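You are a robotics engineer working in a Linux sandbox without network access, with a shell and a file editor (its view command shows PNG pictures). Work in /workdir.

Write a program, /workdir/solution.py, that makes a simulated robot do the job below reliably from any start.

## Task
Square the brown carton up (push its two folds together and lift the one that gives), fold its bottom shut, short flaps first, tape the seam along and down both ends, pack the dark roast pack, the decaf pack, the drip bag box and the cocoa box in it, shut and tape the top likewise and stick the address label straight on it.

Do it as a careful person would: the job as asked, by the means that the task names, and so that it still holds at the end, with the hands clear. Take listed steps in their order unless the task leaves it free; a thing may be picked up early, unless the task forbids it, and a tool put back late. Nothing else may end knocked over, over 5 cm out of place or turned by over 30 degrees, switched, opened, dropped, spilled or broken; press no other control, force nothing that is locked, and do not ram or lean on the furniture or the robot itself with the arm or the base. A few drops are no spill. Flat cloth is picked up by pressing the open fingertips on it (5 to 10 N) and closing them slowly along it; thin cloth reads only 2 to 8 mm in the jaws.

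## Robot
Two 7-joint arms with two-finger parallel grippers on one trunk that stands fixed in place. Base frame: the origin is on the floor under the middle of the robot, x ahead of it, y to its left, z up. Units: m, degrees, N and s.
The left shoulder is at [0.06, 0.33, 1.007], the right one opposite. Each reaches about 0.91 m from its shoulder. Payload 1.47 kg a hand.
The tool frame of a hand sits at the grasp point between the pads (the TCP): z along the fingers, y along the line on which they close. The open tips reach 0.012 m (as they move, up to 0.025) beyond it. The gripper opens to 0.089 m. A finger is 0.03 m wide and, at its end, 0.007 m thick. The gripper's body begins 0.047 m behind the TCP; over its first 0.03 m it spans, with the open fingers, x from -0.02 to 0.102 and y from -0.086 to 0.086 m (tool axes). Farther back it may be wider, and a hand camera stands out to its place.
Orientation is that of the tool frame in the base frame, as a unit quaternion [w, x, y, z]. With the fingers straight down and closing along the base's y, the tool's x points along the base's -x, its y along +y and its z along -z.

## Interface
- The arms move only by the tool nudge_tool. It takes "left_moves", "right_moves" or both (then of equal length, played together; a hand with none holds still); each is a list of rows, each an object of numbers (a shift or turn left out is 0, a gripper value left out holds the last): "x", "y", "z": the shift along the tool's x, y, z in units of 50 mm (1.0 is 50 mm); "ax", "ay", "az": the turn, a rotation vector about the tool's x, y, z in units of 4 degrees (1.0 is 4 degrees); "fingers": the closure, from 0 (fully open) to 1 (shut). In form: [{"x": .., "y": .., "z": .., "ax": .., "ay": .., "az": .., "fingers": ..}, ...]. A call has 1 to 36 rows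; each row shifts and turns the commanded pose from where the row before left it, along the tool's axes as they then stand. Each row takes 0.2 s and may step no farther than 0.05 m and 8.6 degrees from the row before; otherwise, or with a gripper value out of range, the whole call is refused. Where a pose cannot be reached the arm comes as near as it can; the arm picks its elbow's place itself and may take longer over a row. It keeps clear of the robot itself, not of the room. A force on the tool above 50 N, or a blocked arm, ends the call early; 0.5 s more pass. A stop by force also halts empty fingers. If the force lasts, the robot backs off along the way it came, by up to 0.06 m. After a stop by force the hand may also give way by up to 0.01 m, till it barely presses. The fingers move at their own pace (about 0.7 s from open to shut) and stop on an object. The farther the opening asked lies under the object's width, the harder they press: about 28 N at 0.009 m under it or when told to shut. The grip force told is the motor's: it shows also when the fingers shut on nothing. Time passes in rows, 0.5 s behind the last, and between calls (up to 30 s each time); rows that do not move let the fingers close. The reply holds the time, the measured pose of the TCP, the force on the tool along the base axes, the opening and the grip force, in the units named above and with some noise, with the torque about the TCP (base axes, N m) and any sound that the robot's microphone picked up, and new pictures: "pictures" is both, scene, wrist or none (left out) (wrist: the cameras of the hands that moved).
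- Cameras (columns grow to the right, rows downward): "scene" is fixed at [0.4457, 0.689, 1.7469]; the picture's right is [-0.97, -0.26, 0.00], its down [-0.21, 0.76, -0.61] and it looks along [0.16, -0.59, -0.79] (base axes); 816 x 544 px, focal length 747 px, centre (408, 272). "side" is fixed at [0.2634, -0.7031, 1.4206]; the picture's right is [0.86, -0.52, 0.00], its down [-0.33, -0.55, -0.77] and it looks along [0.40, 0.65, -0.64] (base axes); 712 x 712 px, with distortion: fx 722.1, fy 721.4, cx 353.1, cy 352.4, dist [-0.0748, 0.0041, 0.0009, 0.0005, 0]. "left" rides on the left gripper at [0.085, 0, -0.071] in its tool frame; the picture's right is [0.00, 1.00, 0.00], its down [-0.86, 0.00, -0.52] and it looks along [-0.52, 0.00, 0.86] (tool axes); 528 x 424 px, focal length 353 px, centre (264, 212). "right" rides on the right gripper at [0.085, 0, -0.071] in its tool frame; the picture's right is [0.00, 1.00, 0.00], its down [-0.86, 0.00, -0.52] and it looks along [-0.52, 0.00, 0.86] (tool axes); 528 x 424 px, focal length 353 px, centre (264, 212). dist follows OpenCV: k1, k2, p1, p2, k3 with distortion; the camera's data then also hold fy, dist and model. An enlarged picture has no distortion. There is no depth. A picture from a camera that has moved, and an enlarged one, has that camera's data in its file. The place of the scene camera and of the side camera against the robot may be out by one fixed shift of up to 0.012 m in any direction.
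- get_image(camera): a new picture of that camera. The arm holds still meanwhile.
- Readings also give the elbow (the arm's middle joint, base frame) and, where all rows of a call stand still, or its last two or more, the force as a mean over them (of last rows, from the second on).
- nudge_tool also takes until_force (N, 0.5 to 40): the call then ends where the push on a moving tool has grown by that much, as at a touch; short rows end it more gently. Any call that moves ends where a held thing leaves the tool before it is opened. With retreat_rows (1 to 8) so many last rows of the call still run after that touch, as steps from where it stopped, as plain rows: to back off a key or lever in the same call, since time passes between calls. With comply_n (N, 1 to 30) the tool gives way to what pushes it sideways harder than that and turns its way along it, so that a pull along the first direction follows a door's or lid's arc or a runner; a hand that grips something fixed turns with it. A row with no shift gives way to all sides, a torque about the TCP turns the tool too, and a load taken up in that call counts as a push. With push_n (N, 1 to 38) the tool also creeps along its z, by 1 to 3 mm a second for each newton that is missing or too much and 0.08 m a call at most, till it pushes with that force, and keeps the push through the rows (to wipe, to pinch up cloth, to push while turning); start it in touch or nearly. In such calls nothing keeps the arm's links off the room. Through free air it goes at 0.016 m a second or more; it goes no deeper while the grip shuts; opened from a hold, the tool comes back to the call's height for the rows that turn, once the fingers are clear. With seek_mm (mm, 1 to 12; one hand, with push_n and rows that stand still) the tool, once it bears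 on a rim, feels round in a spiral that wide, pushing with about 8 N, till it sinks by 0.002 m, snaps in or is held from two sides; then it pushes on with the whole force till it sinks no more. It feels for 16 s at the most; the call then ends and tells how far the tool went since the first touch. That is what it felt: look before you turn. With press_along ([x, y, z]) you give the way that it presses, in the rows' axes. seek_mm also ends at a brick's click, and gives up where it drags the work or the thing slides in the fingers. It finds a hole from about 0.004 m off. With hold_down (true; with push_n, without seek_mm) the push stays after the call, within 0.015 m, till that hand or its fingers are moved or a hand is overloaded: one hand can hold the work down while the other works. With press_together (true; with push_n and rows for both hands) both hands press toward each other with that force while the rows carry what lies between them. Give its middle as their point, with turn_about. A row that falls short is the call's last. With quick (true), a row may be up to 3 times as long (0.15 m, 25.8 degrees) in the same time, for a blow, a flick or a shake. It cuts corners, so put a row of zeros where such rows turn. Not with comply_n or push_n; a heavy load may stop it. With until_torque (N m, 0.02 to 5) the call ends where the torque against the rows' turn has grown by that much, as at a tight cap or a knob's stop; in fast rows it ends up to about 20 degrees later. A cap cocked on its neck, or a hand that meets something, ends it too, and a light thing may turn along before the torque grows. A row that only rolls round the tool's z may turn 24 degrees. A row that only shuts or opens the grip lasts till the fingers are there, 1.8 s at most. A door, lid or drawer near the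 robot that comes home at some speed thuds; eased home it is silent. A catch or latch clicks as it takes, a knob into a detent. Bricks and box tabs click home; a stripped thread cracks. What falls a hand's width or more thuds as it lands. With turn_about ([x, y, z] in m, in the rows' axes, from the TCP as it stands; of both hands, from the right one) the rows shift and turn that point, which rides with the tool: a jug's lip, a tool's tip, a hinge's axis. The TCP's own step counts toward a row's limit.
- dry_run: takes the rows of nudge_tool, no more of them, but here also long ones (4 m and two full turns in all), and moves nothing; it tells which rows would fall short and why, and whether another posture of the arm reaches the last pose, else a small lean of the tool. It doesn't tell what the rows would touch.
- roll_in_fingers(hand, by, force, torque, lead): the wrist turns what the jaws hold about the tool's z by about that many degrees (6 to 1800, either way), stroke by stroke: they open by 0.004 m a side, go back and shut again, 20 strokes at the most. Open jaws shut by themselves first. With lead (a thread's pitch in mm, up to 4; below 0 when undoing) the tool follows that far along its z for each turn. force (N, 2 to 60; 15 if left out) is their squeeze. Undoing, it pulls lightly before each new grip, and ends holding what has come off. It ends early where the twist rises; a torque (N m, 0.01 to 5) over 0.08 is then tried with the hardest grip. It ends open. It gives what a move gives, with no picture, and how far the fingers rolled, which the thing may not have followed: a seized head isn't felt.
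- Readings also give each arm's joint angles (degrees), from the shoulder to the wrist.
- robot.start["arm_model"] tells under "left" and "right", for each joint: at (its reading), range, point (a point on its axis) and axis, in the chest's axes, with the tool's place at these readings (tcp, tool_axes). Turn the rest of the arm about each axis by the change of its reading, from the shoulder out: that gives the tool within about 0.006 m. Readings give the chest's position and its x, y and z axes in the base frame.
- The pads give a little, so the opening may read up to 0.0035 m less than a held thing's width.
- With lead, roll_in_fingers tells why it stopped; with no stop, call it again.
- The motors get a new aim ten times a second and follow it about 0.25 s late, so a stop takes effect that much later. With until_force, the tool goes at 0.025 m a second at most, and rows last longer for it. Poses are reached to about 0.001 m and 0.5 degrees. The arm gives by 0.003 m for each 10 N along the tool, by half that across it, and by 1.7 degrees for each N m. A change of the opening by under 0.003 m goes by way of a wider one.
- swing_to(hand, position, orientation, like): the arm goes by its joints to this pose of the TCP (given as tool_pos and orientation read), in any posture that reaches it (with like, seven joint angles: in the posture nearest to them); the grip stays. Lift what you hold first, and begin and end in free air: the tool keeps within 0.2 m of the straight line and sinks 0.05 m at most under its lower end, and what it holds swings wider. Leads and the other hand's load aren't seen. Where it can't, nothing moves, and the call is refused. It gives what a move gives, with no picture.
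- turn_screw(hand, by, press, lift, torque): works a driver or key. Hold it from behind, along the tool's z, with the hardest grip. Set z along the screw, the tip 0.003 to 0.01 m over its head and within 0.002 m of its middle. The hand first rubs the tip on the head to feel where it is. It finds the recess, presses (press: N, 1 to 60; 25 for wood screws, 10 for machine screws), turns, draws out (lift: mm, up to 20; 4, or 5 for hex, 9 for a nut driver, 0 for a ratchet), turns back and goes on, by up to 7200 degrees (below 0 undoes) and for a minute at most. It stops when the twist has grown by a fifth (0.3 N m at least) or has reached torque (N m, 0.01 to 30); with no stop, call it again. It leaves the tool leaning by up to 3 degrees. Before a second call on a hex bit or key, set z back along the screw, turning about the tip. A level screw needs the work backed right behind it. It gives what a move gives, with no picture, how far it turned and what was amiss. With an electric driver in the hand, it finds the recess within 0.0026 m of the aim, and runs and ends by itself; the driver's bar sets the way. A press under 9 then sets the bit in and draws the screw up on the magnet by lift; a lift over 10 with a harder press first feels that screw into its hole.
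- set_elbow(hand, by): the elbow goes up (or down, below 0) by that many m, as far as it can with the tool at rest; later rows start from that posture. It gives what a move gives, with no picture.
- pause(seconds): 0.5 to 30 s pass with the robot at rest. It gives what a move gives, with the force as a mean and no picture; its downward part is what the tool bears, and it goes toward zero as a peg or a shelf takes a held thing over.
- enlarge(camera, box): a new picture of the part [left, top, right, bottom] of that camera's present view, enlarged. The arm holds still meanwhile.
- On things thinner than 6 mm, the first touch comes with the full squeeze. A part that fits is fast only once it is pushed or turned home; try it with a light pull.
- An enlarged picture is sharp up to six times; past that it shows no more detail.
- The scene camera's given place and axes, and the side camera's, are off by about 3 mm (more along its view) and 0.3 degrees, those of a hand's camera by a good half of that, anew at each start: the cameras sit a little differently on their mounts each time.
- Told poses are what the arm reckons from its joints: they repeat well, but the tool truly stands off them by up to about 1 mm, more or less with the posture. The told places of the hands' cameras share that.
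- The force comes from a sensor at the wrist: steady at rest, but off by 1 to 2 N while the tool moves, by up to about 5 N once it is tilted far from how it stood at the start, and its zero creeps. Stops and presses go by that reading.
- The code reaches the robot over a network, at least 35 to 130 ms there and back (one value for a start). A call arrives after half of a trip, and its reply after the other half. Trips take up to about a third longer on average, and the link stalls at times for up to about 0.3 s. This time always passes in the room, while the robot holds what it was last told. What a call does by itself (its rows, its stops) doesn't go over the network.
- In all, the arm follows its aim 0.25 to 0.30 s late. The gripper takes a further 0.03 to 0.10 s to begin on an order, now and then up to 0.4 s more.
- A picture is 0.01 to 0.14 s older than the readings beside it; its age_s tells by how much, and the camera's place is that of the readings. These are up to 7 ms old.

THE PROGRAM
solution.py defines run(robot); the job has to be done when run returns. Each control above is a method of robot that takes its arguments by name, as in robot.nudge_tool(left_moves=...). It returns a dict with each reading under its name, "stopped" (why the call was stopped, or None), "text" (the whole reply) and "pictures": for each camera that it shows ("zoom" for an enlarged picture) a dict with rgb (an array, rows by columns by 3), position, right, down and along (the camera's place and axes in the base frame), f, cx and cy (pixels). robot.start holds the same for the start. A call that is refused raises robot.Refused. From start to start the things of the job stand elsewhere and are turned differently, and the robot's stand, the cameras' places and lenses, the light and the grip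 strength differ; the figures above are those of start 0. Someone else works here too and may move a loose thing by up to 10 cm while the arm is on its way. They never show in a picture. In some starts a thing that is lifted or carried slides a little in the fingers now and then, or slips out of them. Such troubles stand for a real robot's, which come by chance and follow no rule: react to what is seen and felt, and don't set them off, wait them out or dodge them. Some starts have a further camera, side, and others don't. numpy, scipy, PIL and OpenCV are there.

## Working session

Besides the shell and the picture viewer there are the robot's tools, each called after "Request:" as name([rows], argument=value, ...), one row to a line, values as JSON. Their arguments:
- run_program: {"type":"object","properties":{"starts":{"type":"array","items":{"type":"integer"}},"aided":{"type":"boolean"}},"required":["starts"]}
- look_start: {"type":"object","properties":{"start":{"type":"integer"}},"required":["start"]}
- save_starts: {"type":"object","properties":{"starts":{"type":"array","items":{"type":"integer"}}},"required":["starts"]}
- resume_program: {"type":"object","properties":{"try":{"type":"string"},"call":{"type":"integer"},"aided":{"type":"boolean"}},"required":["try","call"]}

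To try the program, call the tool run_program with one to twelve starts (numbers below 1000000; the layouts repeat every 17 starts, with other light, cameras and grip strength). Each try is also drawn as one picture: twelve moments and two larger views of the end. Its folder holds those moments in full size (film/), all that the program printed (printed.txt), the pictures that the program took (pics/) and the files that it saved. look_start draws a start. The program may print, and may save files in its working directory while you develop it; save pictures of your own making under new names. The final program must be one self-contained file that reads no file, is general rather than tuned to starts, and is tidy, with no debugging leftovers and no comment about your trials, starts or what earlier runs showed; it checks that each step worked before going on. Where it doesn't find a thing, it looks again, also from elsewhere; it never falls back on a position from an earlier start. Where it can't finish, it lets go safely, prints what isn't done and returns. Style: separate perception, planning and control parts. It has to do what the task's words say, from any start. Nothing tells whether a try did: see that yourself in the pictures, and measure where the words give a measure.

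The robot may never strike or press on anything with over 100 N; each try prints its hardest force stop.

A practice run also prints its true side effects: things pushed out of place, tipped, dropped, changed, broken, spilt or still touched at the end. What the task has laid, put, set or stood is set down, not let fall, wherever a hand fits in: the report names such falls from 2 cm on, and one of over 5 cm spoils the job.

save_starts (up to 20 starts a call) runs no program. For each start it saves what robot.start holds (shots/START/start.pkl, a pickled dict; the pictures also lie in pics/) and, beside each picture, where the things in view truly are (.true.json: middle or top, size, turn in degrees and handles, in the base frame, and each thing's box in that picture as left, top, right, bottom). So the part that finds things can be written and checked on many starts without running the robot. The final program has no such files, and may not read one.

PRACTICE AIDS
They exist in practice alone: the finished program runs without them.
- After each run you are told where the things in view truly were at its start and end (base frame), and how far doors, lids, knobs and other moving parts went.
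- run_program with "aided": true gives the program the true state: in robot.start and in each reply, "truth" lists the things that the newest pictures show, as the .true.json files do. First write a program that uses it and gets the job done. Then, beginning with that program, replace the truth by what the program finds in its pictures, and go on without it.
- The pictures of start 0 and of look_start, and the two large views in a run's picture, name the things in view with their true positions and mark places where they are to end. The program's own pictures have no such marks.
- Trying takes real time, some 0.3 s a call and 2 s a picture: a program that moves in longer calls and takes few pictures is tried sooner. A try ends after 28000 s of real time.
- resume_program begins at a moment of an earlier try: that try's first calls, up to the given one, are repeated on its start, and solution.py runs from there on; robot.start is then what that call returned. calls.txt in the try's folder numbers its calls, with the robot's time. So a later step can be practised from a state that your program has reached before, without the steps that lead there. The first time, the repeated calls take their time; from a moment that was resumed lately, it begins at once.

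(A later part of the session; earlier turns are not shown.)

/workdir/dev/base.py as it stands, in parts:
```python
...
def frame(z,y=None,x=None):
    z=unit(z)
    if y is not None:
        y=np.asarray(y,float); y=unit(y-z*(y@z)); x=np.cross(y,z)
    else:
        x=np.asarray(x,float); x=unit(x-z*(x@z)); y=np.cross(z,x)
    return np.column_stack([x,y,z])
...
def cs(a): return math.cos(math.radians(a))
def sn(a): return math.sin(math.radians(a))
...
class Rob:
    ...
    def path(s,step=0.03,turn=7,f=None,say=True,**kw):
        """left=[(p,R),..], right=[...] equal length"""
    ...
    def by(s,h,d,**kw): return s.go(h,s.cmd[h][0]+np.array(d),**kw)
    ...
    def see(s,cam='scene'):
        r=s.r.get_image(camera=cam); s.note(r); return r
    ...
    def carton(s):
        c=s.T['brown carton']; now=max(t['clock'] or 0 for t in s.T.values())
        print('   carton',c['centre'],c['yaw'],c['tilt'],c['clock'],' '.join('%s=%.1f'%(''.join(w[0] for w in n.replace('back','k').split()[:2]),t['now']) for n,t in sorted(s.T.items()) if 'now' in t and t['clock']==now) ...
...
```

Request:
resume_program(try="011_start7", call=19, aided=true)

```text
start 7: the program ran to its end; ended at 66 s after 13 calls; force stops 0; side effects: parcel left is still touched; picture: runs/012_start7/film.png
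truly, at the start (base frame, m): brown carton middle [0.655, 0.1, 0.742], turned -90.0 degrees; dark roast pack middle [0.588, 0.28, 0.762], turned -95.0 degrees; brown carton inside top [0.605, 0.099, 0.838], turned -90.0 degrees; decaf pack middle [0.587, -0.27, 0.762], turned -26.0 degrees; drip bag box middle [0.876, 0.254, 0.76], turned -134.0 degrees; cocoa box middle [0.754, -0.317, 0.761], turned -1.0 degrees; address label middle [0.636, 0.43, 0.815], turned -94.0 degrees; brown carton back bottom flap middle [0.551, -0.091, 0.752], turned to 0.0 degrees (shut 90.0, open 0.0); brown carton right bottom flap middle [0.555, -0.106, 0.745], turned to -0.0 degrees (shut 90.0, open 0.0); brown carton back wall middle [0.655, -0.09, 0.752], turned to 178.0 degrees (shut 90.0, open 0.0); brown carton right wall middle [0.655, -0.106, 0.745], turned to 2.0 degrees (shut 90.0, open 0.0); brown carton front bottom flap middle [0.551, 0.099, 0.742], turned to 0.0 degrees (shut 90.0, open 0.0); brown carton left bottom flap middle [0.555, 0.114, 0.749], turned to 0.0 degrees (shut 90.0, open 0.0); brown carton left wall middle [0.654, 0.115, 0.749], turned to 2.0 degrees (shut 90.0, open 0.0); brown carton back top flap middle [0.759, -0.09, 0.752], turned to 0.0 degrees (shut 90.0, open 0.0); brown carton right top flap middle [0.755, -0.105, 0.745], turned to -0.0 degrees (shut 90.0, open 0.0)
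truly, at the end (base frame, m): brown carton middle [0.659, 0.042, 0.848], turned -89.0 degrees; dark roast pack middle [0.588, 0.28, 0.762], turned -95.0 degrees; brown carton inside top [0.605, -0.048, 0.878], turned -89.0 degrees; decaf pack middle [0.587, -0.271, 0.762], turned -25.0 degrees; drip bag box middle [0.876, 0.254, 0.76], turned -134.0 degrees; cocoa box middle [0.754, -0.317, 0.761], turned -1.0 degrees; address label middle [0.636, 0.43, 0.815], turned -94.0 degrees; brown carton left wall middle [0.654, -0.02, 0.955], turned to 71.3 degrees (shut 90.0, open 0.0); brown carton left bottom flap middle [0.554, -0.016, 0.953], turned to 0.0 degrees (shut 90.0, open 0.0); brown carton left top flap middle [0.754, -0.024, 0.957], turned to 0.0 degrees (shut 90.0, open 0.0); brown carton front bottom flap middle [0.555, 0.046, 0.846], turned to 0.0 degrees (shut 90.0, open 0.0); brown carton front top flap middle [0.762, 0.037, 0.85], turned to 0.0 degrees (shut 90.0, open 0.0); red tape gun middle [0.679, -0.435, 0.769], turned -2.0 degrees; brown carton back wall middle [0.651, -0.152, 0.849], turned to 108.7 degrees (shut 90.0, open 0.0); brown carton back top flap middle [0.755, -0.156, 0.852], turned to 0.0 degrees (shut 90.0, open 0.0); brown carton back bottom flap middle [0.547, -0.147, 0.847], turned to 0.4 degrees (shut 90.0, open 0.0)
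truly, parts that move: brown carton back bottom flap turns from 90 (shut) to 0 (open) degrees: 0 at the start, 0 to 0.5 on the way, 0.4 at the end; brown carton right bottom flap turns from 90 (shut) to 0 (open) degrees: -0 at the start, -0 to 0.2 on the way, 0.2 at the end; brown carton back wall turns from 90 (shut) to 0 (open) degrees: 178 at the start, 46.8 to 178 on the way, 108.7 at the end; brown carton right wall turns from 90 (shut) to 0 (open) degrees: 2 at the start, 2 to 133.2 on the way, 133.2 at the end; brown carton front bottom flap turns from 90 (shut) to 0 (open) degrees: 0 at the start, 0 to 0 on the way, 0 at the end; brown carton left bottom flap turns from 90 (shut) to 0 (open) degrees: 0 at the start, 0 to 0 on the way, 0 at the end; brown carton left wall turns from 90 (shut) to 0 (open) degrees: 2 at the start, 2 to 133.2 on the way, 71.3 at the end; brown carton back top flap turns from 90 (shut) to 0 (open) degrees: 0 at the start, 0 to 0 on the way, 0 at the end
   carton [0.658, -0.071, 0.825] 87.0 133 None rw=133.2
t44.2/4 l [655 -116 939] e[-0.3 0.4 0.4] 0.3 F[0.4 -0.1 -0.2] w0.0
   carton [0.658, -0.066, 0.837] 87.0 129 44.2 kb=0.5 kt=0.0 kw=52.9 fb=0.0 ft=0.0 lb=0.0 lt=0.0 lw=127.1
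t45.4/6 l [655 -100 950] e[-0.3 0.3 1.1] 0.4 F[0.4 -0.3 0.0] w0.0
   carton [0.658, -0.054, 0.837] 87.0 123 45.4 kb=0.5 kt=0.0 kw=57.3 fb=0.0 ft=0.0 lb=0.0 lt=0.0 lw=122.7
t46.6/8 l [655 -82 960] e[-0.4 0.3 1.1] 0.4 F[-0.2 -1.1 2.0] w0.0
   carton [0.657, -0.045, 0.842] 88.0 118 46.6 kb=0.5 kt=0.0 kw=62.3 fb=0.0 ft=0.0 lb=0.0 lt=0.0 lw=117.7
t47.8/11 l [655 -64 968] e[0.1 0.4 1.7] 0.6 F[0.9 -1.0 3.2] w0.0
   carton [0.658, -0.036, 0.846] 88.0 113 47.8 kb=0.5 kt=0.0 kw=67.5 fb=0.0 ft=0.0 lb=0.0 lt=0.0 lw=112.5
t49.0/14 l [655 -45 974] e[0.1 0.7 2.3] 0.6 F[1.3 -1.0 3.1] w0.0
   carton [0.658, -0.027, 0.849] 87.0 107 49.0 kb=0.5 kt=0.0 kw=72.6 fb=0.0 ft=0.0 lb=0.0 lt=0.0 lw=107.4
t50.2/17 l [655 -26 979] e[0.1 1.3 3.0] 0.6 F[1.0 -0.7 3.9] w0.0
   carton [0.658, -0.017, 0.852] 86.0 102 50.2 kb=0.5 kt=0.0 kw=77.7 fb=0.0 ft=0.0 lb=0.0 lt=0.0 lw=102.3
t51.4/19 l [655 -7 982] e[0.0 1.2 3.5] 0.6 F[1.4 -0.9 4.2] w0.0
   carton [0.658, -0.008, 0.853] 84.0 97 51.4 kb=0.5 kt=0.0 kw=82.6 fb=0.0 ft=0.0 lb=0.0 lt=0.0 lw=97.4
t52.6/22 l [655 13 984] e[-0.3 1.0 4.3] 0.6 F[1.6 -0.6 4.7] w0.0
   carton [0.658, 0.002, 0.854] 68.0 92 52.6 kb=0.5 kt=-0.0 kw=87.7 fb=0.0 ft=0.0 lb=0.0 lt=0.0 lw=92.3
t54.2/26 l [655 52 981] e[0.2 2.1 5.2] 0.7 F[1.8 0.7 5.8] w0.0
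   carton [0.658, 0.022, 0.853] -85.0 82 54.2 kb=0.5 kt=-0.0 kw=98.1 fb=0.0 ft=0.0 lb=0.0 lt=0.0 lw=81.9
t55.8/30 l [656 92 972] e[1.3 4.1 6.1] 0.8 F[1.6 2.4 7.5] w0.0
   carton [0.659, 0.041, 0.848] -89.0 71 55.8 kb=0.5 kt=0.0 kw=108.7 fb=0.0 ft=0.0 lb=0.0 lt=0.0 lw=71.3
   carton [0.659, 0.042, 0.848] -89.0 71 None rw=133.2
```

```bash
cd /workdir/dev; cat > e5.py <<'E'
def run(robot):
    b=Rob(robot); b.see(); u=-Y; B=np.array([0.655,-0.01,0.74]); zl=0.0032
    def L(a,r,t=45): R=frame(-Z*cs(t)+u*sn(t),y=u); return B-r*cs(a)*u+(zl+r*sn(a))*Z-R@np.array([0,0.006,0.0245]),R
    for a,r in ((125,.228),(118,.236),(110,.245),(105,.26)):
        b.path(left=[L(a,r)],step=0.008,say=False); b.carton()
    robot.pause(seconds=2); b.see(); b.carton()
    robot.pause(seconds=20); b.see(); b.by('left',0.001*Z,say=False); b.carton()
    a0=b.T['left wall']['now']
    b.path(left=[L(a0-15,.27),L(a0-15,.205,70)],say=False)
    b.path(left=[L(a,.205,70-max(0,a-100)*0.6) for a in np.arange(a0-10,130,4)],step=0.008); b.see(); b.carton()
E
cat base.py kin.py e5.py > ../solution.py
```

```text
(no output)
```

Request:
resume_program(try="011_start7", call=19, aided=true)

```text
start 7: the program ran to its end; ended at 86 s after 14 calls; force stops 0; side effects: parcel is still touched; picture: runs/013_start7/film.png
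truly, at the start (base frame, m): brown carton middle [0.655, 0.1, 0.742], turned -90.0 degrees; dark roast pack middle [0.588, 0.28, 0.762], turned -95.0 degrees; brown carton inside top [0.605, 0.099, 0.838], turned -90.0 degrees; decaf pack middle [0.587, -0.27, 0.762], turned -26.0 degrees; drip bag box middle [0.876, 0.254, 0.76], turned -134.0 degrees; cocoa box middle [0.754, -0.317, 0.761], turned -1.0 degrees; address label middle [0.636, 0.43, 0.815], turned -94.0 degrees; brown carton back bottom flap middle [0.551, -0.091, 0.752], turned to 0.0 degrees (shut 90.0, open 0.0); brown carton right bottom flap middle [0.555, -0.106, 0.745], turned to -0.0 degrees (shut 90.0, open 0.0); brown carton back wall middle [0.655, -0.09, 0.752], turned to 178.0 degrees (shut 90.0, open 0.0); brown carton right wall middle [0.655, -0.106, 0.745], turned to 2.0 degrees (shut 90.0, open 0.0); brown carton front bottom flap middle [0.551, 0.099, 0.742], turned to 0.0 degrees (shut 90.0, open 0.0); brown carton left bottom flap middle [0.555, 0.114, 0.749], turned to 0.0 degrees (shut 90.0, open 0.0); brown carton left wall middle [0.654, 0.115, 0.749], turned to 2.0 degrees (shut 90.0, open 0.0); brown carton back top flap middle [0.759, -0.09, 0.752], turned to 0.0 degrees (shut 90.0, open 0.0); brown carton right top flap middle [0.755, -0.105, 0.745], turned to -0.0 degrees (shut 90.0, open 0.0)
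truly, at the end (base frame, m): brown carton middle [0.661, -0.083, 0.83], turned 85.0 degrees; dark roast pack middle [0.588, 0.28, 0.762], turned -95.0 degrees; decaf pack middle [0.586, -0.276, 0.762], turned -21.0 degrees; drip bag box middle [0.876, 0.254, 0.76], turned -134.0 degrees; cocoa box middle [0.754, -0.317, 0.761], turned -1.0 degrees; address label middle [0.636, 0.43, 0.815], turned -94.0 degrees; brown carton left wall middle [0.646, -0.25, 0.914], turned to 129.8 degrees (shut 90.0, open 0.0); brown carton front bottom flap middle [0.557, -0.074, 0.83], turned to 0.0 degrees (shut 90.0, open 0.0); brown carton front top flap middle [0.764, -0.092, 0.83], turned to 0.0 degrees (shut 90.0, open 0.0); brown carton left bottom flap middle [0.547, -0.241, 0.914], turned to 0.0 degrees (shut 90.0, open 0.0); brown carton left top flap middle [0.746, -0.259, 0.914], turned to 0.0 degrees (shut 90.0, open 0.0); brown carton back wall middle [0.644, -0.275, 0.827], turned to 50.2 degrees (shut 90.0, open 0.0); brown carton right bottom flap middle [0.559, -0.1, 0.742], turned to 0.2 degrees (shut 90.0, open 0.0); brown carton right top flap middle [0.758, -0.117, 0.742], turned to 0.0 degrees (shut 90.0, open 0.0); brown carton back top flap middle [0.747, -0.284, 0.827], turned to -0.0 degrees (shut 90.0, open 0.0); brown carton back bottom flap middle [0.541, -0.266, 0.827], turned to 0.7 degrees (shut 90.0, open 0.0)
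truly, parts that move: brown carton back bottom flap turns from 90 (shut) to 0 (open) degrees: 0 at the start, 0 to 0.7 on the way, 0.7 at the end; brown carton right bottom flap turns from 90 (shut) to 0 (open) degrees: -0 at the start, -0 to 0.2 on the way, 0.2 at the end; brown carton back wall turns from 90 (shut) to 0 (open) degrees: 178 at the start, 46.8 to 178 on the way, 50.2 at the end; brown carton right wall turns from 90 (shut) to 0 (open) degrees: 2 at the start, 2 to 2 on the way, 2 at the end; brown carton front bottom flap turns from 90 (shut) to 0 (open) degrees: 0 at the start, 0 to 0 on the way, 0 at the end; brown carton left bottom flap turns from 90 (shut) to 0 (open) degrees: 0 at the start, 0 to 0 on the way, 0 at the end; brown carton left wall turns from 90 (shut) to 0 (open) degrees: 2 at the start, 2 to 133.2 on the way, 129.8 at the end; brown carton back top flap turns from 90 (shut) to 0 (open) degrees: 0 at the start, 0 to 0 on the way, -0 at the end
   carton [0.658, -0.067, 0.842] 87.0 130 44.2 kb=0.5 kt=0.0 kw=53.8 fb=0.0 ft=0.0 lb=0.0 lt=0.0 lw=126.2 rb=0.2
   carton [0.658, -0.043, 0.844] 88.0 116 45.7 kb=0.5 kt=0.0 kw=64.5 fb=0.0 ft=0.0 lb=0.0 lt=0.0 lw=115.5 rb=0.2
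   carton [0.66, 0.014, 0.853] -92.0 85 47.3 kb=0.5 kt=0.0 kw=94.7 fb=0.0 ft=0.0 lb=0.0 lt=0.0 lw=85.3
   carton [0.662, 0.058, 0.838] -92.0 61 48.7 kb=0.5 kt=0.0 kw=119.4 fb=0.0 ft=0.0 lb=0.0 lt=0.0 lw=60.6
   carton [0.662, 0.059, 0.838] -92.0 60 None rb=0.2
   carton [0.662, 0.059, 0.838] -92.0 60 72.8 kb=0.5 kt=0.0 kw=120.2 fb=0.0 ft=0.0 lb=0.0 lt=0.0 lw=59.8
t86.0/73 l [656 -118 912] e[0.5 0.5 1.2] 0.2 F[0.0 0.3 0.1] w0.0
   carton [0.661, -0.083, 0.83] 85.0 130 None
```

```bash
cd /workdir/dev; cat > e5.py <<'E'
def run(robot):
    b=Rob(robot); b.see(); u=-Y; zl=0.0032
    b.path(left=[(b.cmd['left'][0]-0.17*u-0.003*Z,b.cmd['left'][1])],right=[(b.cmd['right'][0]-0.17*u,b.cmd['right'][1])],step=0.008); b.carton()
    b.by('right',0.03*u+0.01*Z,step=0.005,say=False); b.by('right',0.1*u+0.1*Z,say=False);b.by('right',0.2*u+0.1*Z,say=False); b.see(); b.carton()
    def L(a,r,t=45):
        R=frame(-Z*cs(t)+u*sn(t),y=u); n=-sn(a)*u-cs(a)*Z
        return B-r*cs(a)*u+(zl+r*sn(a))*Z+n*(0.0035+0.006*abs(sn(a-135)))-R@np.array([0,0,0.0245]),R
    def getB():
        t=b.T['left wall']; c=np.array(b.T['brown carton']['centre']); a=t['now']; B=c+0.11*cs(a)*u; B[2]=0.74; return B,a
    b.by('left',0.03*Z-0.03*u,step=0.003,say=False); b.see(); b.by('left',0.001*Z,say=False); b.carton()
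    for top in (150,165,177):
        B,a0=getB(); print('B',B)
        b.path(left=[L(a0-15,.27),L(a0-15,.18)],say=False)
        b.path(left=[L(a,.18) for a in np.linspace(a0-10,top,30)],step=0.012); b.carton()
        b.path(left=[L(a,.18) for a in np.linspace(top,55,36)],step=0.012); b.carton()
        b.by('left',0.001*Z,say=False,pictures='scene'); b.carton()
E
cat base.py kin.py e5.py > ../solution.py
```

```text
(no output)
```

Request:
resume_program(try="011_start7", call=10, aided=true)

```text
start 7: the program ran to its end; ended at 97 s after 24 calls; force stops 2, the hardest at 60 N; side effects: none; picture: runs/014_start7/film.png
truly, at the start (base frame, m): brown carton middle [0.655, 0.1, 0.742], turned -90.0 degrees; dark roast pack middle [0.588, 0.28, 0.762], turned -95.0 degrees; brown carton inside top [0.605, 0.099, 0.838], turned -90.0 degrees; decaf pack middle [0.587, -0.27, 0.762], turned -26.0 degrees; drip bag box middle [0.876, 0.254, 0.76], turned -134.0 degrees; cocoa box middle [0.754, -0.317, 0.761], turned -1.0 degrees; address label middle [0.636, 0.43, 0.815], turned -94.0 degrees; brown carton back bottom flap middle [0.551, -0.091, 0.752], turned to 0.0 degrees (shut 90.0, open 0.0); brown carton right bottom flap middle [0.555, -0.106, 0.745], turned to -0.0 degrees (shut 90.0, open 0.0); brown carton back wall middle [0.655, -0.09, 0.752], turned to 178.0 degrees (shut 90.0, open 0.0); brown carton right wall middle [0.655, -0.106, 0.745], turned to 2.0 degrees (shut 90.0, open 0.0); brown carton front bottom flap middle [0.551, 0.099, 0.742], turned to 0.0 degrees (shut 90.0, open 0.0); brown carton left bottom flap middle [0.555, 0.114, 0.749], turned to 0.0 degrees (shut 90.0, open 0.0); brown carton left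 wall middle [0.654, 0.115, 0.749], turned to 2.0 degrees (shut 90.0, open 0.0); brown carton back top flap middle [0.759, -0.09, 0.752], turned to 0.0 degrees (shut 90.0, open 0.0); brown carton right top flap middle [0.755, -0.105, 0.745], turned to -0.0 degrees (shut 90.0, open 0.0)
truly, at the end (base frame, m): brown carton middle [0.646, -0.05, 0.742], turned -92.0 degrees; dark roast pack middle [0.588, 0.28, 0.762], turned -95.0 degrees; brown carton inside top [0.596, -0.048, 0.838], turned -92.0 degrees; decaf pack middle [0.596, -0.381, 0.762], turned -2.0 degrees; drip bag box middle [0.876, 0.254, 0.76], turned -134.0 degrees; cocoa box middle [0.767, -0.382, 0.761], turned -2.0 degrees; address label middle [0.636, 0.43, 0.815], turned -94.0 degrees; brown carton back wall middle [0.64, -0.219, 0.832], turned to 152.8 degrees (shut 90.0, open 0.0); brown carton right wall middle [0.639, -0.245, 0.785], turned to 27.2 degrees (shut 90.0, open 0.0); brown carton back top flap middle [0.744, -0.222, 0.832], turned to 0.3 degrees (shut 90.0, open 0.0); brown carton back bottom flap middle [0.536, -0.215, 0.832], turned to 0.0 degrees (shut 90.0, open 0.0); brown carton right top flap middle [0.739, -0.248, 0.786], turned to 0.8 degrees (shut 90.0, open 0.0); brown carton right bottom flap middle [0.54, -0.242, 0.786], turned to 0.2 degrees (shut 90.0, open 0.0); red tape gun middle [0.678, -0.457, 0.769], turned -14.0 degrees; brown carton left wall middle [0.647, -0.023, 0.789], turned to 27.2 degrees (shut 90.0, open 0.0); brown carton front top flap middle [0.75, -0.053, 0.742], turned to 0.0 degrees (shut 90.0, open 0.0)
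truly, parts that move: brown carton back bottom flap turns from 90 (shut) to 0 (open) degrees: 0 at the start, 0 to 0 on the way, 0 at the end; brown carton right bottom flap turns from 90 (shut) to 0 (open) degrees: -0 at the start, -0 to 0.2 on the way, 0.2 at the end; brown carton back wall turns from 90 (shut) to 0 (open) degrees: 178 at the start, 87.8 to 178 on the way, 152.8 at the end; brown carton right wall turns from 90 (shut) to 0 (open) degrees: 2 at the start, 2 to 92.2 on the way, 27.2 at the end; brown carton front bottom flap turns from 90 (shut) to 0 (open) degrees: 0 at the start, 0 to 0 on the way, 0 at the end; brown carton left bottom flap turns from 90 (shut) to 0 (open) degrees: 0 at the start, 0 to 0.1 on the way, 0.1 at the end; brown carton left wall turns from 90 (shut) to 0 (open) degrees: 2 at the start, 2 to 92.2 on the way, 27.2 at the end; brown carton back top flap turns from 90 (shut) to 0 (open) degrees: 0 at the start, 0 to 0.3 on the way, 0.3 at the end
t34.1/14 l [656 179 979] e[0.3 -0.9 3.4] 0.3 F[-0.1 0.7 8.5] w0.0 | r [675 -48 768] e[-0.6 1.1 0.9] 0.2 F[-0.3 -5.0 2.1] w0.0
   carton [0.654, 0.165, 0.853] 90.0 92 34.1 kb=0.0 kt=0.0 kw=87.9 ft=0.0 lb=0.0 lt=0.0 lw=92.1 rt=0.1 rw=92.1
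   carton [0.654, 0.165, 0.853] 90.0 92 None kb=0.0
   carton [0.651, 0.238, 0.791] -89.0 26 44.6 kb=-0.0 kt=-0.0 kw=152.2 fb=-0.0 ft=-0.0 lb=0.0 lt=0.0 lw=27.8
B [0.651  0.1407 0.74  ]
  !! stopped in row 12 (left hand): the force on the tool passed its limit at 60 N (the reading
  !! stopped in row 8 (left hand): the force on the tool passed its limit at 52 N (the readings
t49.5/46 l [657 367 835] e[0.0 0.0 0.0] 0.0 F[0.6 -0.4 -0.4] w0.0
   carton [0.651, 0.238, 0.791] -89.0 26 49.5 kt=-0.0 kw=152.2 fb=-0.0 ft=-0.0 lb=0.0 lt=0.0 lw=27.8
t63.9/74 l [652 272 903] e[0.5 2.5 0.4] 0.5 F[-0.3 -0.1 -0.3] w0.0
   carton [0.646, -0.05, 0.742] -92.0 0 63.9 kb=0.0 kt=0.3 kw=151.5 lb=0.1 lw=28.5 rb=0.2 rt=0.8
   carton [0.646, -0.05, 0.742] -92.0 0 64.7 kb=0.0 kt=0.3 kw=151.5 lb=0.1 lw=28.5 rb=0.2 rw=28.5
B [ 0.646  -0.1467  0.74  ]
  !! left hand ou row 14 (row 14: the arm is stretched; short by 0.005 m and 0.0 degrees)
t78.3/96 l [647 -258 886] e[0.0 0.0 0.0] 0.0 F[-0.2 -0.2 -0.4] w0.0
   carton [0.646, -0.05, 0.742] -92.0 0 78.3 kb=0.0 kt=0.3 kw=151.5 ft=-0.0 lt=0.1 lw=28.5 rb=0.2 rw=28.5
  !! left hand ou row 1 (row 1: the arm is stretched; short by 0.007 m and 0.0 degrees)
t79.2/97 l [646 -260 883] e[0.0 0.0 0.0] 0.0 F[0.0 0.0 -0.5] w0.0
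   carton [0.646, -0.05, 0.742] -92.0 0 79.2 kb=0.0 kt=0.3 kw=151.5 ft=-0.0 lt=0.1 lw=28.5 rb=0.2 rw=28.5
   carton [0.646, -0.05, 0.742] -92.0 0 80.0 kb=0.0 kt=0.3 kw=151.5 ft=-0.0 lt=0.1 lw=28.5 rb=0.2 rw=28.5
B [ 0.646  -0.1467  0.74  ]
  !! left hand ou row 11 (row 11: the arm is stretched; short by 0.009 m and 0.0 degrees)
t94.9/121 l [644 -260 881] e[0.0 0.0 0.0] 0.0 F[-0.4 -0.2 -0.7] w0.0
   carton [0.646, -0.05, 0.742] -92.0 0 94.9 kb=0.0 kt=0.3 kw=152.8 ft=0.0 lt=0.1 lw=27.2 rb=0.2 rw=27.2
  !! left hand ou row 1 (row 1: the arm is stretched; short by 0.007 m and 0.0 degrees)
t95.7/123 l [643 -262 877] e[0.0 0.0 0.0] 0.0 F[-0.1 0.1 -0.5] w0.0
   carton [0.646, -0.05, 0.742] -92.0 0 95.7 kb=0.0 kt=0.3 kw=152.8 ft=0.0 lt=0.1 lw=27.2 rb=0.2 rw=27.2
   carton [0.646, -0.05, 0.742] -92.0 0 96.5 kb=0.0 kt=0.3 kw=152.8 ft=0.0 lt=0.1 lw=27.2 rb=0.2 rw=27.2
```

```bash
cd /workdir; ls; ls runs | tail -20; wc -l dev/*.py
```

```text
dev
pics
runs
shots
solution.py
start0
v
002_start0
003_start0
004_start7
005_start7
006_start7
007_start7
008_start7
009_start7
010_start7
011_start7
012_start7
013_start7
014_start7
   92 dev/base.py
   15 dev/e1.py
   28 dev/e2.py
   28 dev/e3.py
   11 dev/e4.py
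   16 dev/e5.py
   13 dev/grid.py
   52 dev/kin.py
   12 dev/m.py
   12 dev/off.py
  279 total
```

```bash
cd /workdir/dev; cat base.py; cat kin.py; cat e3.py; cat e5.py; cat m.py; cat off.py
```

```text
import math, time, json
import numpy as np
import cv2
from scipy.spatial.transform import Rotation as Rot
np.set_printoptions(precision=4,suppress=True,linewidth=200)
def unit(v):
    v=np.asarray(v,float); return v/np.linalg.norm(v)
def frame(z,y=None,x=None):
    z=unit(z)
    if y is not None:
        y=np.asarray(y,float); y=unit(y-z*(y@z)); x=np.cross(y,z)
    else:
        x=np.asarray(x,float); x=unit(x-z*(x@z)); y=np.cross(z,x)
    return np.column_stack([x,y,z])
def quat_R(q): return Rot.from_quat([q[1],q[2],q[3],q[0]]).as_matrix()
def R_quat(R):
    q=Rot.from_matrix(R).as_quat(); return [float(q[3]),float(q[0]),float(q[1]),float(q[2])]
def rot(axis,deg): return Rot.from_rotvec(unit(axis)*math.radians(deg)).as_matrix()
def ang(A,B): return math.degrees(Rot.from_matrix(A.T@B).magnitude())
def cs(a): return math.cos(math.radians(a))
def sn(a): return math.sin(math.radians(a))
X,Y,Z=np.eye(3)
DOWN=frame(-Z,y=Y)
HANDS=('left','right')
def look(c,t,up=Z):
    a=unit(np.array(t)-c); d=-unit(up-a*(a@up)); r=np.cross(d,a)
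    C=np.column_stack([r,d,a]); T=np.array([[0,1,0],[-.855,0,-.519],[-.519,0,.855]]).T
    R=Rot.from_matrix(C@T.T).as_matrix()
    return np.array(c)-R@np.array([.085,0,-.071]),R
def fm(v,n): return '['+' '.join('%.*f'%(n,x) for x in v)+']'
class Rob:
    def __init__(s,robot):
        s.r=robot; s.last=robot.start; s.cmd={h:s.pose(h) for h in HANDS}; s.T={}; s.note(robot.start); s.t0=time.time(); s.K=KK()
    def note(s,r):
        for t in r.get('truth',[]): s.T[t['name'].replace('brown carton ','')]=dict(t,clock=r.get('clock'))
    def pose(s,h): return np.array(s.last[h+'_tool_pos']),quat_R(s.last[h+'_orientation'])
    def sync(s,h=None):
        for k in ([h] if h else HANDS): s.cmd[k]=s.pose(k)
    def F(s,h): return np.array(s.last[h+'_wrist_force'])
    def path(s,step=0.03,turn=7,f=None,say=True,**kw):
        """left=[(p,R),..], right=[...] equal length"""
        P={h:[s.cmd[h]]+[(np.array(p,float),R) for p,R in kw.pop(h)] for h in HANDS if h in kw}
        m=len(next(iter(P.values()))); rows={h:[] for h in P}; ends={h:[] for h in P}
        for k in range(1,m):
            n=max(1,*[max(math.ceil(np.linalg.norm(P[h][k][0]-P[h][k-1][0])/step-1e-6),math.ceil(ang(P[h][k][1],P[h][k-1][1])/turn-1e-6)) for h in P])
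            for h in P:
                (p0,R0),(p,R)=P[h][k-1],P[h][k]; rv=Rot.from_matrix(R0.T@R).as_rotvec()
                for i in range(n):
                    Ri=R0@Rot.from_rotvec(rv*i/n).as_matrix(); d=Ri.T@(p-p0)/n/0.05; a=np.degrees(rv)/n/4
                    rows[h].append(dict(zip(('x','y','z','ax','ay','az'),map(float,[*d,*a]))))
                    ends[h].append((p0+(p-p0)*(i+1)/n,R0@Rot.from_rotvec(rv*(i+1)/n).as_matrix()))
        for h in P:
            if f and h in f: rows[h][0]['fingers']=float(f[h])
        N=len(rows[h]); pics=kw.pop('pictures',None)
        for i in range(0,N,36):
            a=dict(kw)
            if pics and i+36>=N: a['pictures']=pics
            s.last=s.r.nudge_tool(**{h+'_moves':rows[h][i:i+36] for h in P},**a); s.note(s.last)
            for h in P: s.cmd[h]=ends[h][min(N,i+36)-1]
            odd=[k for k in s.last if 'reach' in k or 'sound' in k or 'heard' in k]
            for k in odd: print('  !!',k[:12],s.last[k])
            if s.last['stopped']: print('  !!',s.last['stopped'][:90])
            if s.last['stopped'] or any('reach' in k for k in odd):
                for h in P: s.sync(h)
                break
        if say: s.say(list(P))
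        return s.last
    showq=False
    def say(s,hs=HANDS,q=False):
        print('t%.1f/%.0f '%(s.last['clock'],time.time()-s.t0)+' | '.join('%s %s e%s %.1f F%s w%.1f%s'%(h[0],fm(s.pose(h)[0]*1000,0),fm((s.pose(h)[0]-s.cmd[h][0])*1000,1),ang(s.pose(h)[1],s.cmd[h][1]),fm(s.F(h),1),s.last[h+'_width']*1000,' q'+fm(s.last[h+'_joint angles'],0) if q or s.showq else '') for h in hs))
    def go(s,h,p,R=None,f=None,**kw):
        return s.path(**{h:[(p,s.cmd[h][1] if R is None else R)]},f=None if f is None else {h:f},**kw)
    def by(s,h,d,**kw): return s.go(h,s.cmd[h][0]+np.array(d),**kw)
    def grip(s,h,f): 
        s.last=s.r.nudge_tool(**{h+'_moves':[dict(fingers=float(f))]}); s.note(s.last); s.say([h])
    def swing(s,h,p,R,like=None):
        if like is None: like=s.K[h].best(np.array(p,float),R)
        kw=dict(like=[float(v) for v in like])
        s.last=s.r.swing_to(hand=h,position=[float(v) for v in p],orientation=R_quat(R),**kw); s.cmd[h]=(np.array(p,float),R)
        if s.last['stopped']: print('  !! stopped',s.last['stopped']); s.sync(h)
        s.say([h],True)
    def see(s,cam='scene'):
        r=s.r.get_image(camera=cam); s.note(r); return r
    def zoom(s,cam,p,w,pic=None):
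        pic=pic or s.r.start['pictures'][cam]
        d=np.array(p)-pic['position']; z=d@pic['along']; u=pic['cx']+pic['f']*(d@pic['right'])/z; v=pic['cy']+pic['f']*(d@pic['down'])/z; r=w*pic['f']/z
        H,W=pic['rgb'].shape[:2]
        r=s.r.enlarge(camera=cam,box=[int(max(0,u-r)),int(max(0,v-r*H/W)),int(min(W,u+r)),int(min(H,v+r*H/W))]); s.note(r); return r
    def carton(s):
        c=s.T['brown carton']; now=max(t['clock'] or 0 for t in s.T.values())
        print('   carton',c['centre'],c['yaw'],c['tilt'],c['clock'],' '.join('%s=%.1f'%(''.join(w[0] for w in n.replace('back','k').split()[:2]),t['now']) for n,t in sorted(s.T.items()) if 'now' in t and t['clock']==now))
def KK(): return {h:Kin(m,np.array([0,0,1.007])) for h,m in {'left': {'at': [85.31, -33.4, -49.12, 118.4, -24.73, 85.51, -136.59], 'range': [[-175.0, 175.0], [-116.0, 118.0], [-175.0, 175.0], [-3.0, 181.0], [-175.0, 175.0], [-95.0, 178.0], [-175.0, 175.0]], 'point': [[0.06, 0.33, 0.0], [0.06, 0.33, 0.0], [0.0468, 0.4908, 0.2446], [0.0887, 0.4654, 0.2635], [0.3629, 0.2502, 0.3063], [0.3629, 0.2502, 0.3063], [0.418, 0.1981, 0.2091]], 'axis': [[0.0, 0.0, -1.0], [0.9966, 0.0818, 0.0], [0.0451, -0.5487, -0.8348], [0.6007, 0.6826, -0.4162], [-0.7236, 0.6856, 0.0801], [0.6878, 0.7259, 0.0008], [0.0008, -0.0018, 1.0]], 'slides': [False, False, False, False, False, False, False], 'tcp': [0.4179, 0.1984, 0.0593], 'tool_axes': [[-1.0, 0.0009, 0.0008], [0.0009, 1.0, 0.0018], [-0.0008, 0.0018, -1.0]]}, 'right': {'at': [30.23, -3.72, 0.25, 116.73, 0.04, 66.96, -149.51], 'range': [[-175.0, 175.0], [-116.0, 118.0], [-175.0, 175.0], [-3.0, 181.0], [-175.0, 175.0], [-95.0, 178.0], [-175.0, 175.0]], 'point': [[0.06, -0.33, 0.0], [0.06, -0.33, 0.0], [0.0436, -0.3396, 0.2924], [0.0887, -0.313, 0.2958], [0.3865, -0.1377,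 0.2332], [0.3865, -0.1377, 0.2332], [0.4521, -0.0991, 0.1363]], 'axis': [[0.0, 0.0, 1.0], [-0.5035, 0.864, 0.0], [-0.056, -0.0326, 0.9979], [-0.5073, 0.8618, -0.0003], [0.7933, 0.4668, -0.3909], [-0.5071, 0.8619, 0.0003], [0.0003, 0.0005, -1.0]], 'slides': [False, False, False, False, False, False, False], 'tcp': [0.4521, -0.0991, -0.0135], 'tool_axes': [[-1.0, 0.0003, -0.0003], [0.0003, 1.0, 0.0005], [0.0003, 0.0005, -1.0]]}}.items()}
class Kin:
    """Forward and inverse kinematics of one arm from the told model."""
    def __init__(s,m,chest):
        s.at=np.radians(m['at']); s.lo,s.hi=np.radians(np.array(m['range'])).T
        s.pt=np.array(m['point'])+chest; s.ax=np.array([unit(a) for a in m['axis']])
        s.tcp=np.array(m['tcp'])+chest; s.R0=Rot.from_matrix(np.array(m['tool_axes']).T).as_matrix()
        s.K=[np.array([[0,-a[2],a[1]],[a[2],0,-a[0]],[-a[1],a[0],0]]) for a in s.ax]; s.K2=[k@k for k in s.K]
    def chain(s,q):
        R=np.eye(3); t=np.zeros(3); P=np.empty((7,3)); A=np.empty((7,3)); d=q-s.at
        for i in range(7):
            P[i]=R@s.pt[i]+t; A[i]=R@s.ax[i]
            R=R@(np.eye(3)+math.sin(d[i])*s.K[i]+(1-math.cos(d[i]))*s.K2[i]); t=P[i]-R@s.pt[i]
        return R@s.tcp+t,R@s.R0,P,A
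    def ik(s,p,R,q,it=60,margin=math.radians(2)):
        q=np.array(q,float)
        for _ in range(it):
            pp,RR,P,A=s.chain(q)
            e=np.r_[p-pp,0.3*Rot.from_matrix(R@RR.T).as_rotvec()]
            n=np.linalg.norm(e)
            if n<2e-4: break
            J=np.vstack([np.cross(A,pp-P).T,0.3*A.T])
            for _ in range(3):
                dq=J.T@np.linalg.solve(J@J.T+(1e-4+0.05*n*n)*np.eye(6),e)
                bad=((q<=s.lo+margin)&(dq<0))|((q>=s.hi-margin)&(dq>0))
                if not bad.any(): break
                J[:,bad]=0
            q=np.clip(q+dq*min(1,0.4/max(1e-9,np.abs(dq).max())),s.lo+margin,s.hi-margin)
        return q,n
    def all(s,p,R,n=40,seed=0):
        g=np.random.default_rng(seed); out=[]
        for _ in range(n):
            q,e=s.ik(p,R,g.uniform(s.lo,s.hi)*0.7)
            if e<1e-3: out.append(q)
        return out
    def best(s,p,R,seed=None,pref=None):
        """posture near the natural one"""
        pref=np.radians([0,20,0,100,0,60,0]) if pref is None else np.radians(pref); w=np.array([.5,.5,1,.1,.3,.3,.15])
        best=None
        seeds=[np.radians(seed)] if seed is not None else [np.radians([a,20,0,100,j5,j6,j7]) for a in (10,) for j5,j6 in((0,60),(70,70),(-70,70),(0,-30)) for j7 in(-90,0,90)]
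        for q in seeds:
            q,e=s.ik(p,R,q)
            if e>1e-3: continue
            for _ in range(25):
                pp,RR,P,A=s.chain(q); J=np.vstack([np.cross(A,pp-P).T,0.3*A.T]); n=np.linalg.svd(J)[2][-1]
                t=-(n@(w*(q-pref)))/(n@(w*n))
                if abs(t)<0.01: break
                q2,e2=s.ik(p,R,q+n*np.clip(t*0.6,-.2,.2))
                if e2>1e-3: break
                q=q2
            c=w@(q-pref)**2
            if best is None or c<best[0]: best=(c,q)
        return None if best is None else np.degrees(best[1])
def run(robot):
    b=Rob(robot); c=b.T['brown carton']; u=np.array([cs(c['yaw']),sn(c['yaw']),0]); v=np.cross(Z,u)
    c0=np.array(c['centre']); c0[2]=0.74; A=c0-0.11*u; B=c0+0.11*u; C=B+0.19*u+0.02*v
    def L(p,t=12): R=frame(-Z*cs(t)+u*sn(t),y=u); return p-R@np.array([0,0.006,0.0245]),R
    def Rr(p,t=12): R=frame(-Z*cs(t)-u*sn(t),y=u); return p-R@np.array([0,-0.006,0.0245]),R
    def both(pl,pr,**kw): b.path(left=[L(pl)],right=[Rr(pr)],**kw)
    b.swing('right',[0.45,-0.3,1.05],Rr(C)[1]); b.swing('left',[0.45,0.3,1.05],L(A)[1])
    both(A-0.02*u+0.15*Z,C+0.02*u+0.15*Z,f=dict(left=1,right=1),say=False)
    both(A-0.01*u+0.02*Z,C+0.01*u+0.02*Z,pictures='scene',say=False)
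    zl=0.0032; zr=0.010
    both(A-0.01*u+zl*Z,C+0.01*u+zr*Z,step=0.005,say=False)
    both(A+0.022*u+zl*Z,C-0.022*u+zr*Z,step=0.002,say=False)
    def at(a,k=1):
        N=k*np.interp(a,[0,6,20,200],[24,24,8,8]); T=k*np.interp(a,[0,20],[0,1.5]); H=N*cs(a)+T*sn(a); V=max(0,N*sn(a)-T*cs(a))*min(1,a/20)
        return L(B+(-0.22*cs(a)+H/1100)*u+(zl+0.22*sn(a)-V/3300)*Z,np.interp(a,[20,90],[12,45])), Rr(C-max(0,H)/1100*u+(zr+np.interp(a,[20,80],[0,0.002]))*Z,np.interp(a,[20,80],[12,42]))
    def arc(a0,a1,right=True,k=1):
        P=[at(a,k) for a in np.linspace(a0,a1,1+math.ceil(abs(a1-a0)/(1 if a1<=10 else 2.5)))[1:]]
        kw=dict(right=[p[1] for p in P]) if right else {}
        b.path(left=[p[0] for p in P],**kw); b.carton()
    arc(0,10)
    if b.T['left wall']['now']<5: return
    arc(10,50); arc(50,70); arc(70,90); b.see()
    robot.pause(seconds=3)
    arc(90,100)
    b.by('right',0.03*u+0.01*Z,step=0.005,say=False); b.by('right',0.03*u+0.1*Z,say=False);b.by('right',0.12*u+0.1*Z,say=False); b.see(); b.carton()
    arc(100,115,0); arc(115,130,0); b.see()
    for a in (120,110,100,90,80,70): arc(a+10,a,0,k=0.3)
    b.by('left',-0.05*u+0.02*Z,step=0.008); b.carton(); robot.pause(seconds=10); b.see(); b.carton()
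def run(robot):
    b=Rob(robot); b.see(); u=-Y; zl=0.0032
    b.path(left=[(b.cmd['left'][0]-0.17*u-0.003*Z,b.cmd['left'][1])],right=[(b.cmd['right'][0]-0.17*u,b.cmd['right'][1])],step=0.008); b.carton()
    b.by('right',0.03*u+0.01*Z,step=0.005,say=False); b.by('right',0.1*u+0.1*Z,say=False);b.by('right',0.2*u+0.1*Z,say=False); b.see(); b.carton()
    def L(a,r,t=45):
        R=frame(-Z*cs(t)+u*sn(t),y=u); n=-sn(a)*u-cs(a)*Z
        return B-r*cs(a)*u+(zl+r*sn(a))*Z+n*(0.0035+0.006*abs(sn(a-135)))-R@np.array([0,0,0.0245]),R
    def getB():
        t=b.T['left wall']; c=np.array(b.T['brown carton']['centre']); a=t['now']; B=c+0.11*cs(a)*u; B[2]=0.74; return B,a
    b.by('left',0.03*Z-0.03*u,step=0.003,say=False); b.see(); b.by('left',0.001*Z,say=False); b.carton()
    for top in (150,165,177):
        B,a0=getB(); print('B',B)
        b.path(left=[L(a0-15,.27),L(a0-15,.18)],say=False)
        b.path(left=[L(a,.18) for a in np.linspace(a0-10,top,30)],step=0.012); b.carton()
        b.path(left=[L(a,.18) for a in np.linspace(top,55,36)],step=0.012); b.carton()
        b.by('left',0.001*Z,say=False,pictures='scene'); b.carton()
import sys
from PIL import Image, ImageDraw
# usage: m.py out cols width files...
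out,cols,w=sys.argv[1],int(sys.argv[2]),int(sys.argv[3]); fs=sys.argv[4:]
ims=[Image.open(f).convert('RGB') for f in fs]
ims=[i.resize((w,int(i.height*w/i.width)),Image.LANCZOS) for i in ims]
h=max(i.height for i in ims); rows=(len(ims)+cols-1)//cols
W=Image.new('RGB',(w*cols,h*rows))
for k,i in enumerate(ims):
    ImageDraw.Draw(i).text((3,3),fs[k].split('/')[-1],fill=(255,255,0))
    W.paste(i,((k%cols)*w,(k//cols)*h))
W.save(out)
import pickle
exec(open('/workdir/dev/base.py').read()); exec(open('/workdir/dev/kin.py').read())
S=pickle.load(open('/workdir/shots/7/start.pkl','rb'))
K={h:Kin(S['arm_model'][h],np.array(S['chest position'])) for h in HANDS}
def show(h,p,R,n=30):
    sol=K[h].all(np.array(p,float),R,n)
    seen=[]
    for q in sol:
        d=np.degrees(q); el=K[h].chain(q)[2][3]
        if el[2]<1.0 or any(np.abs(d-s).max()<40 for s in seen): continue
        seen.append(d); print('  ',np.round(d).astype(int),'elbow',el)
    print(h,p,len(sol),'solutions')
```

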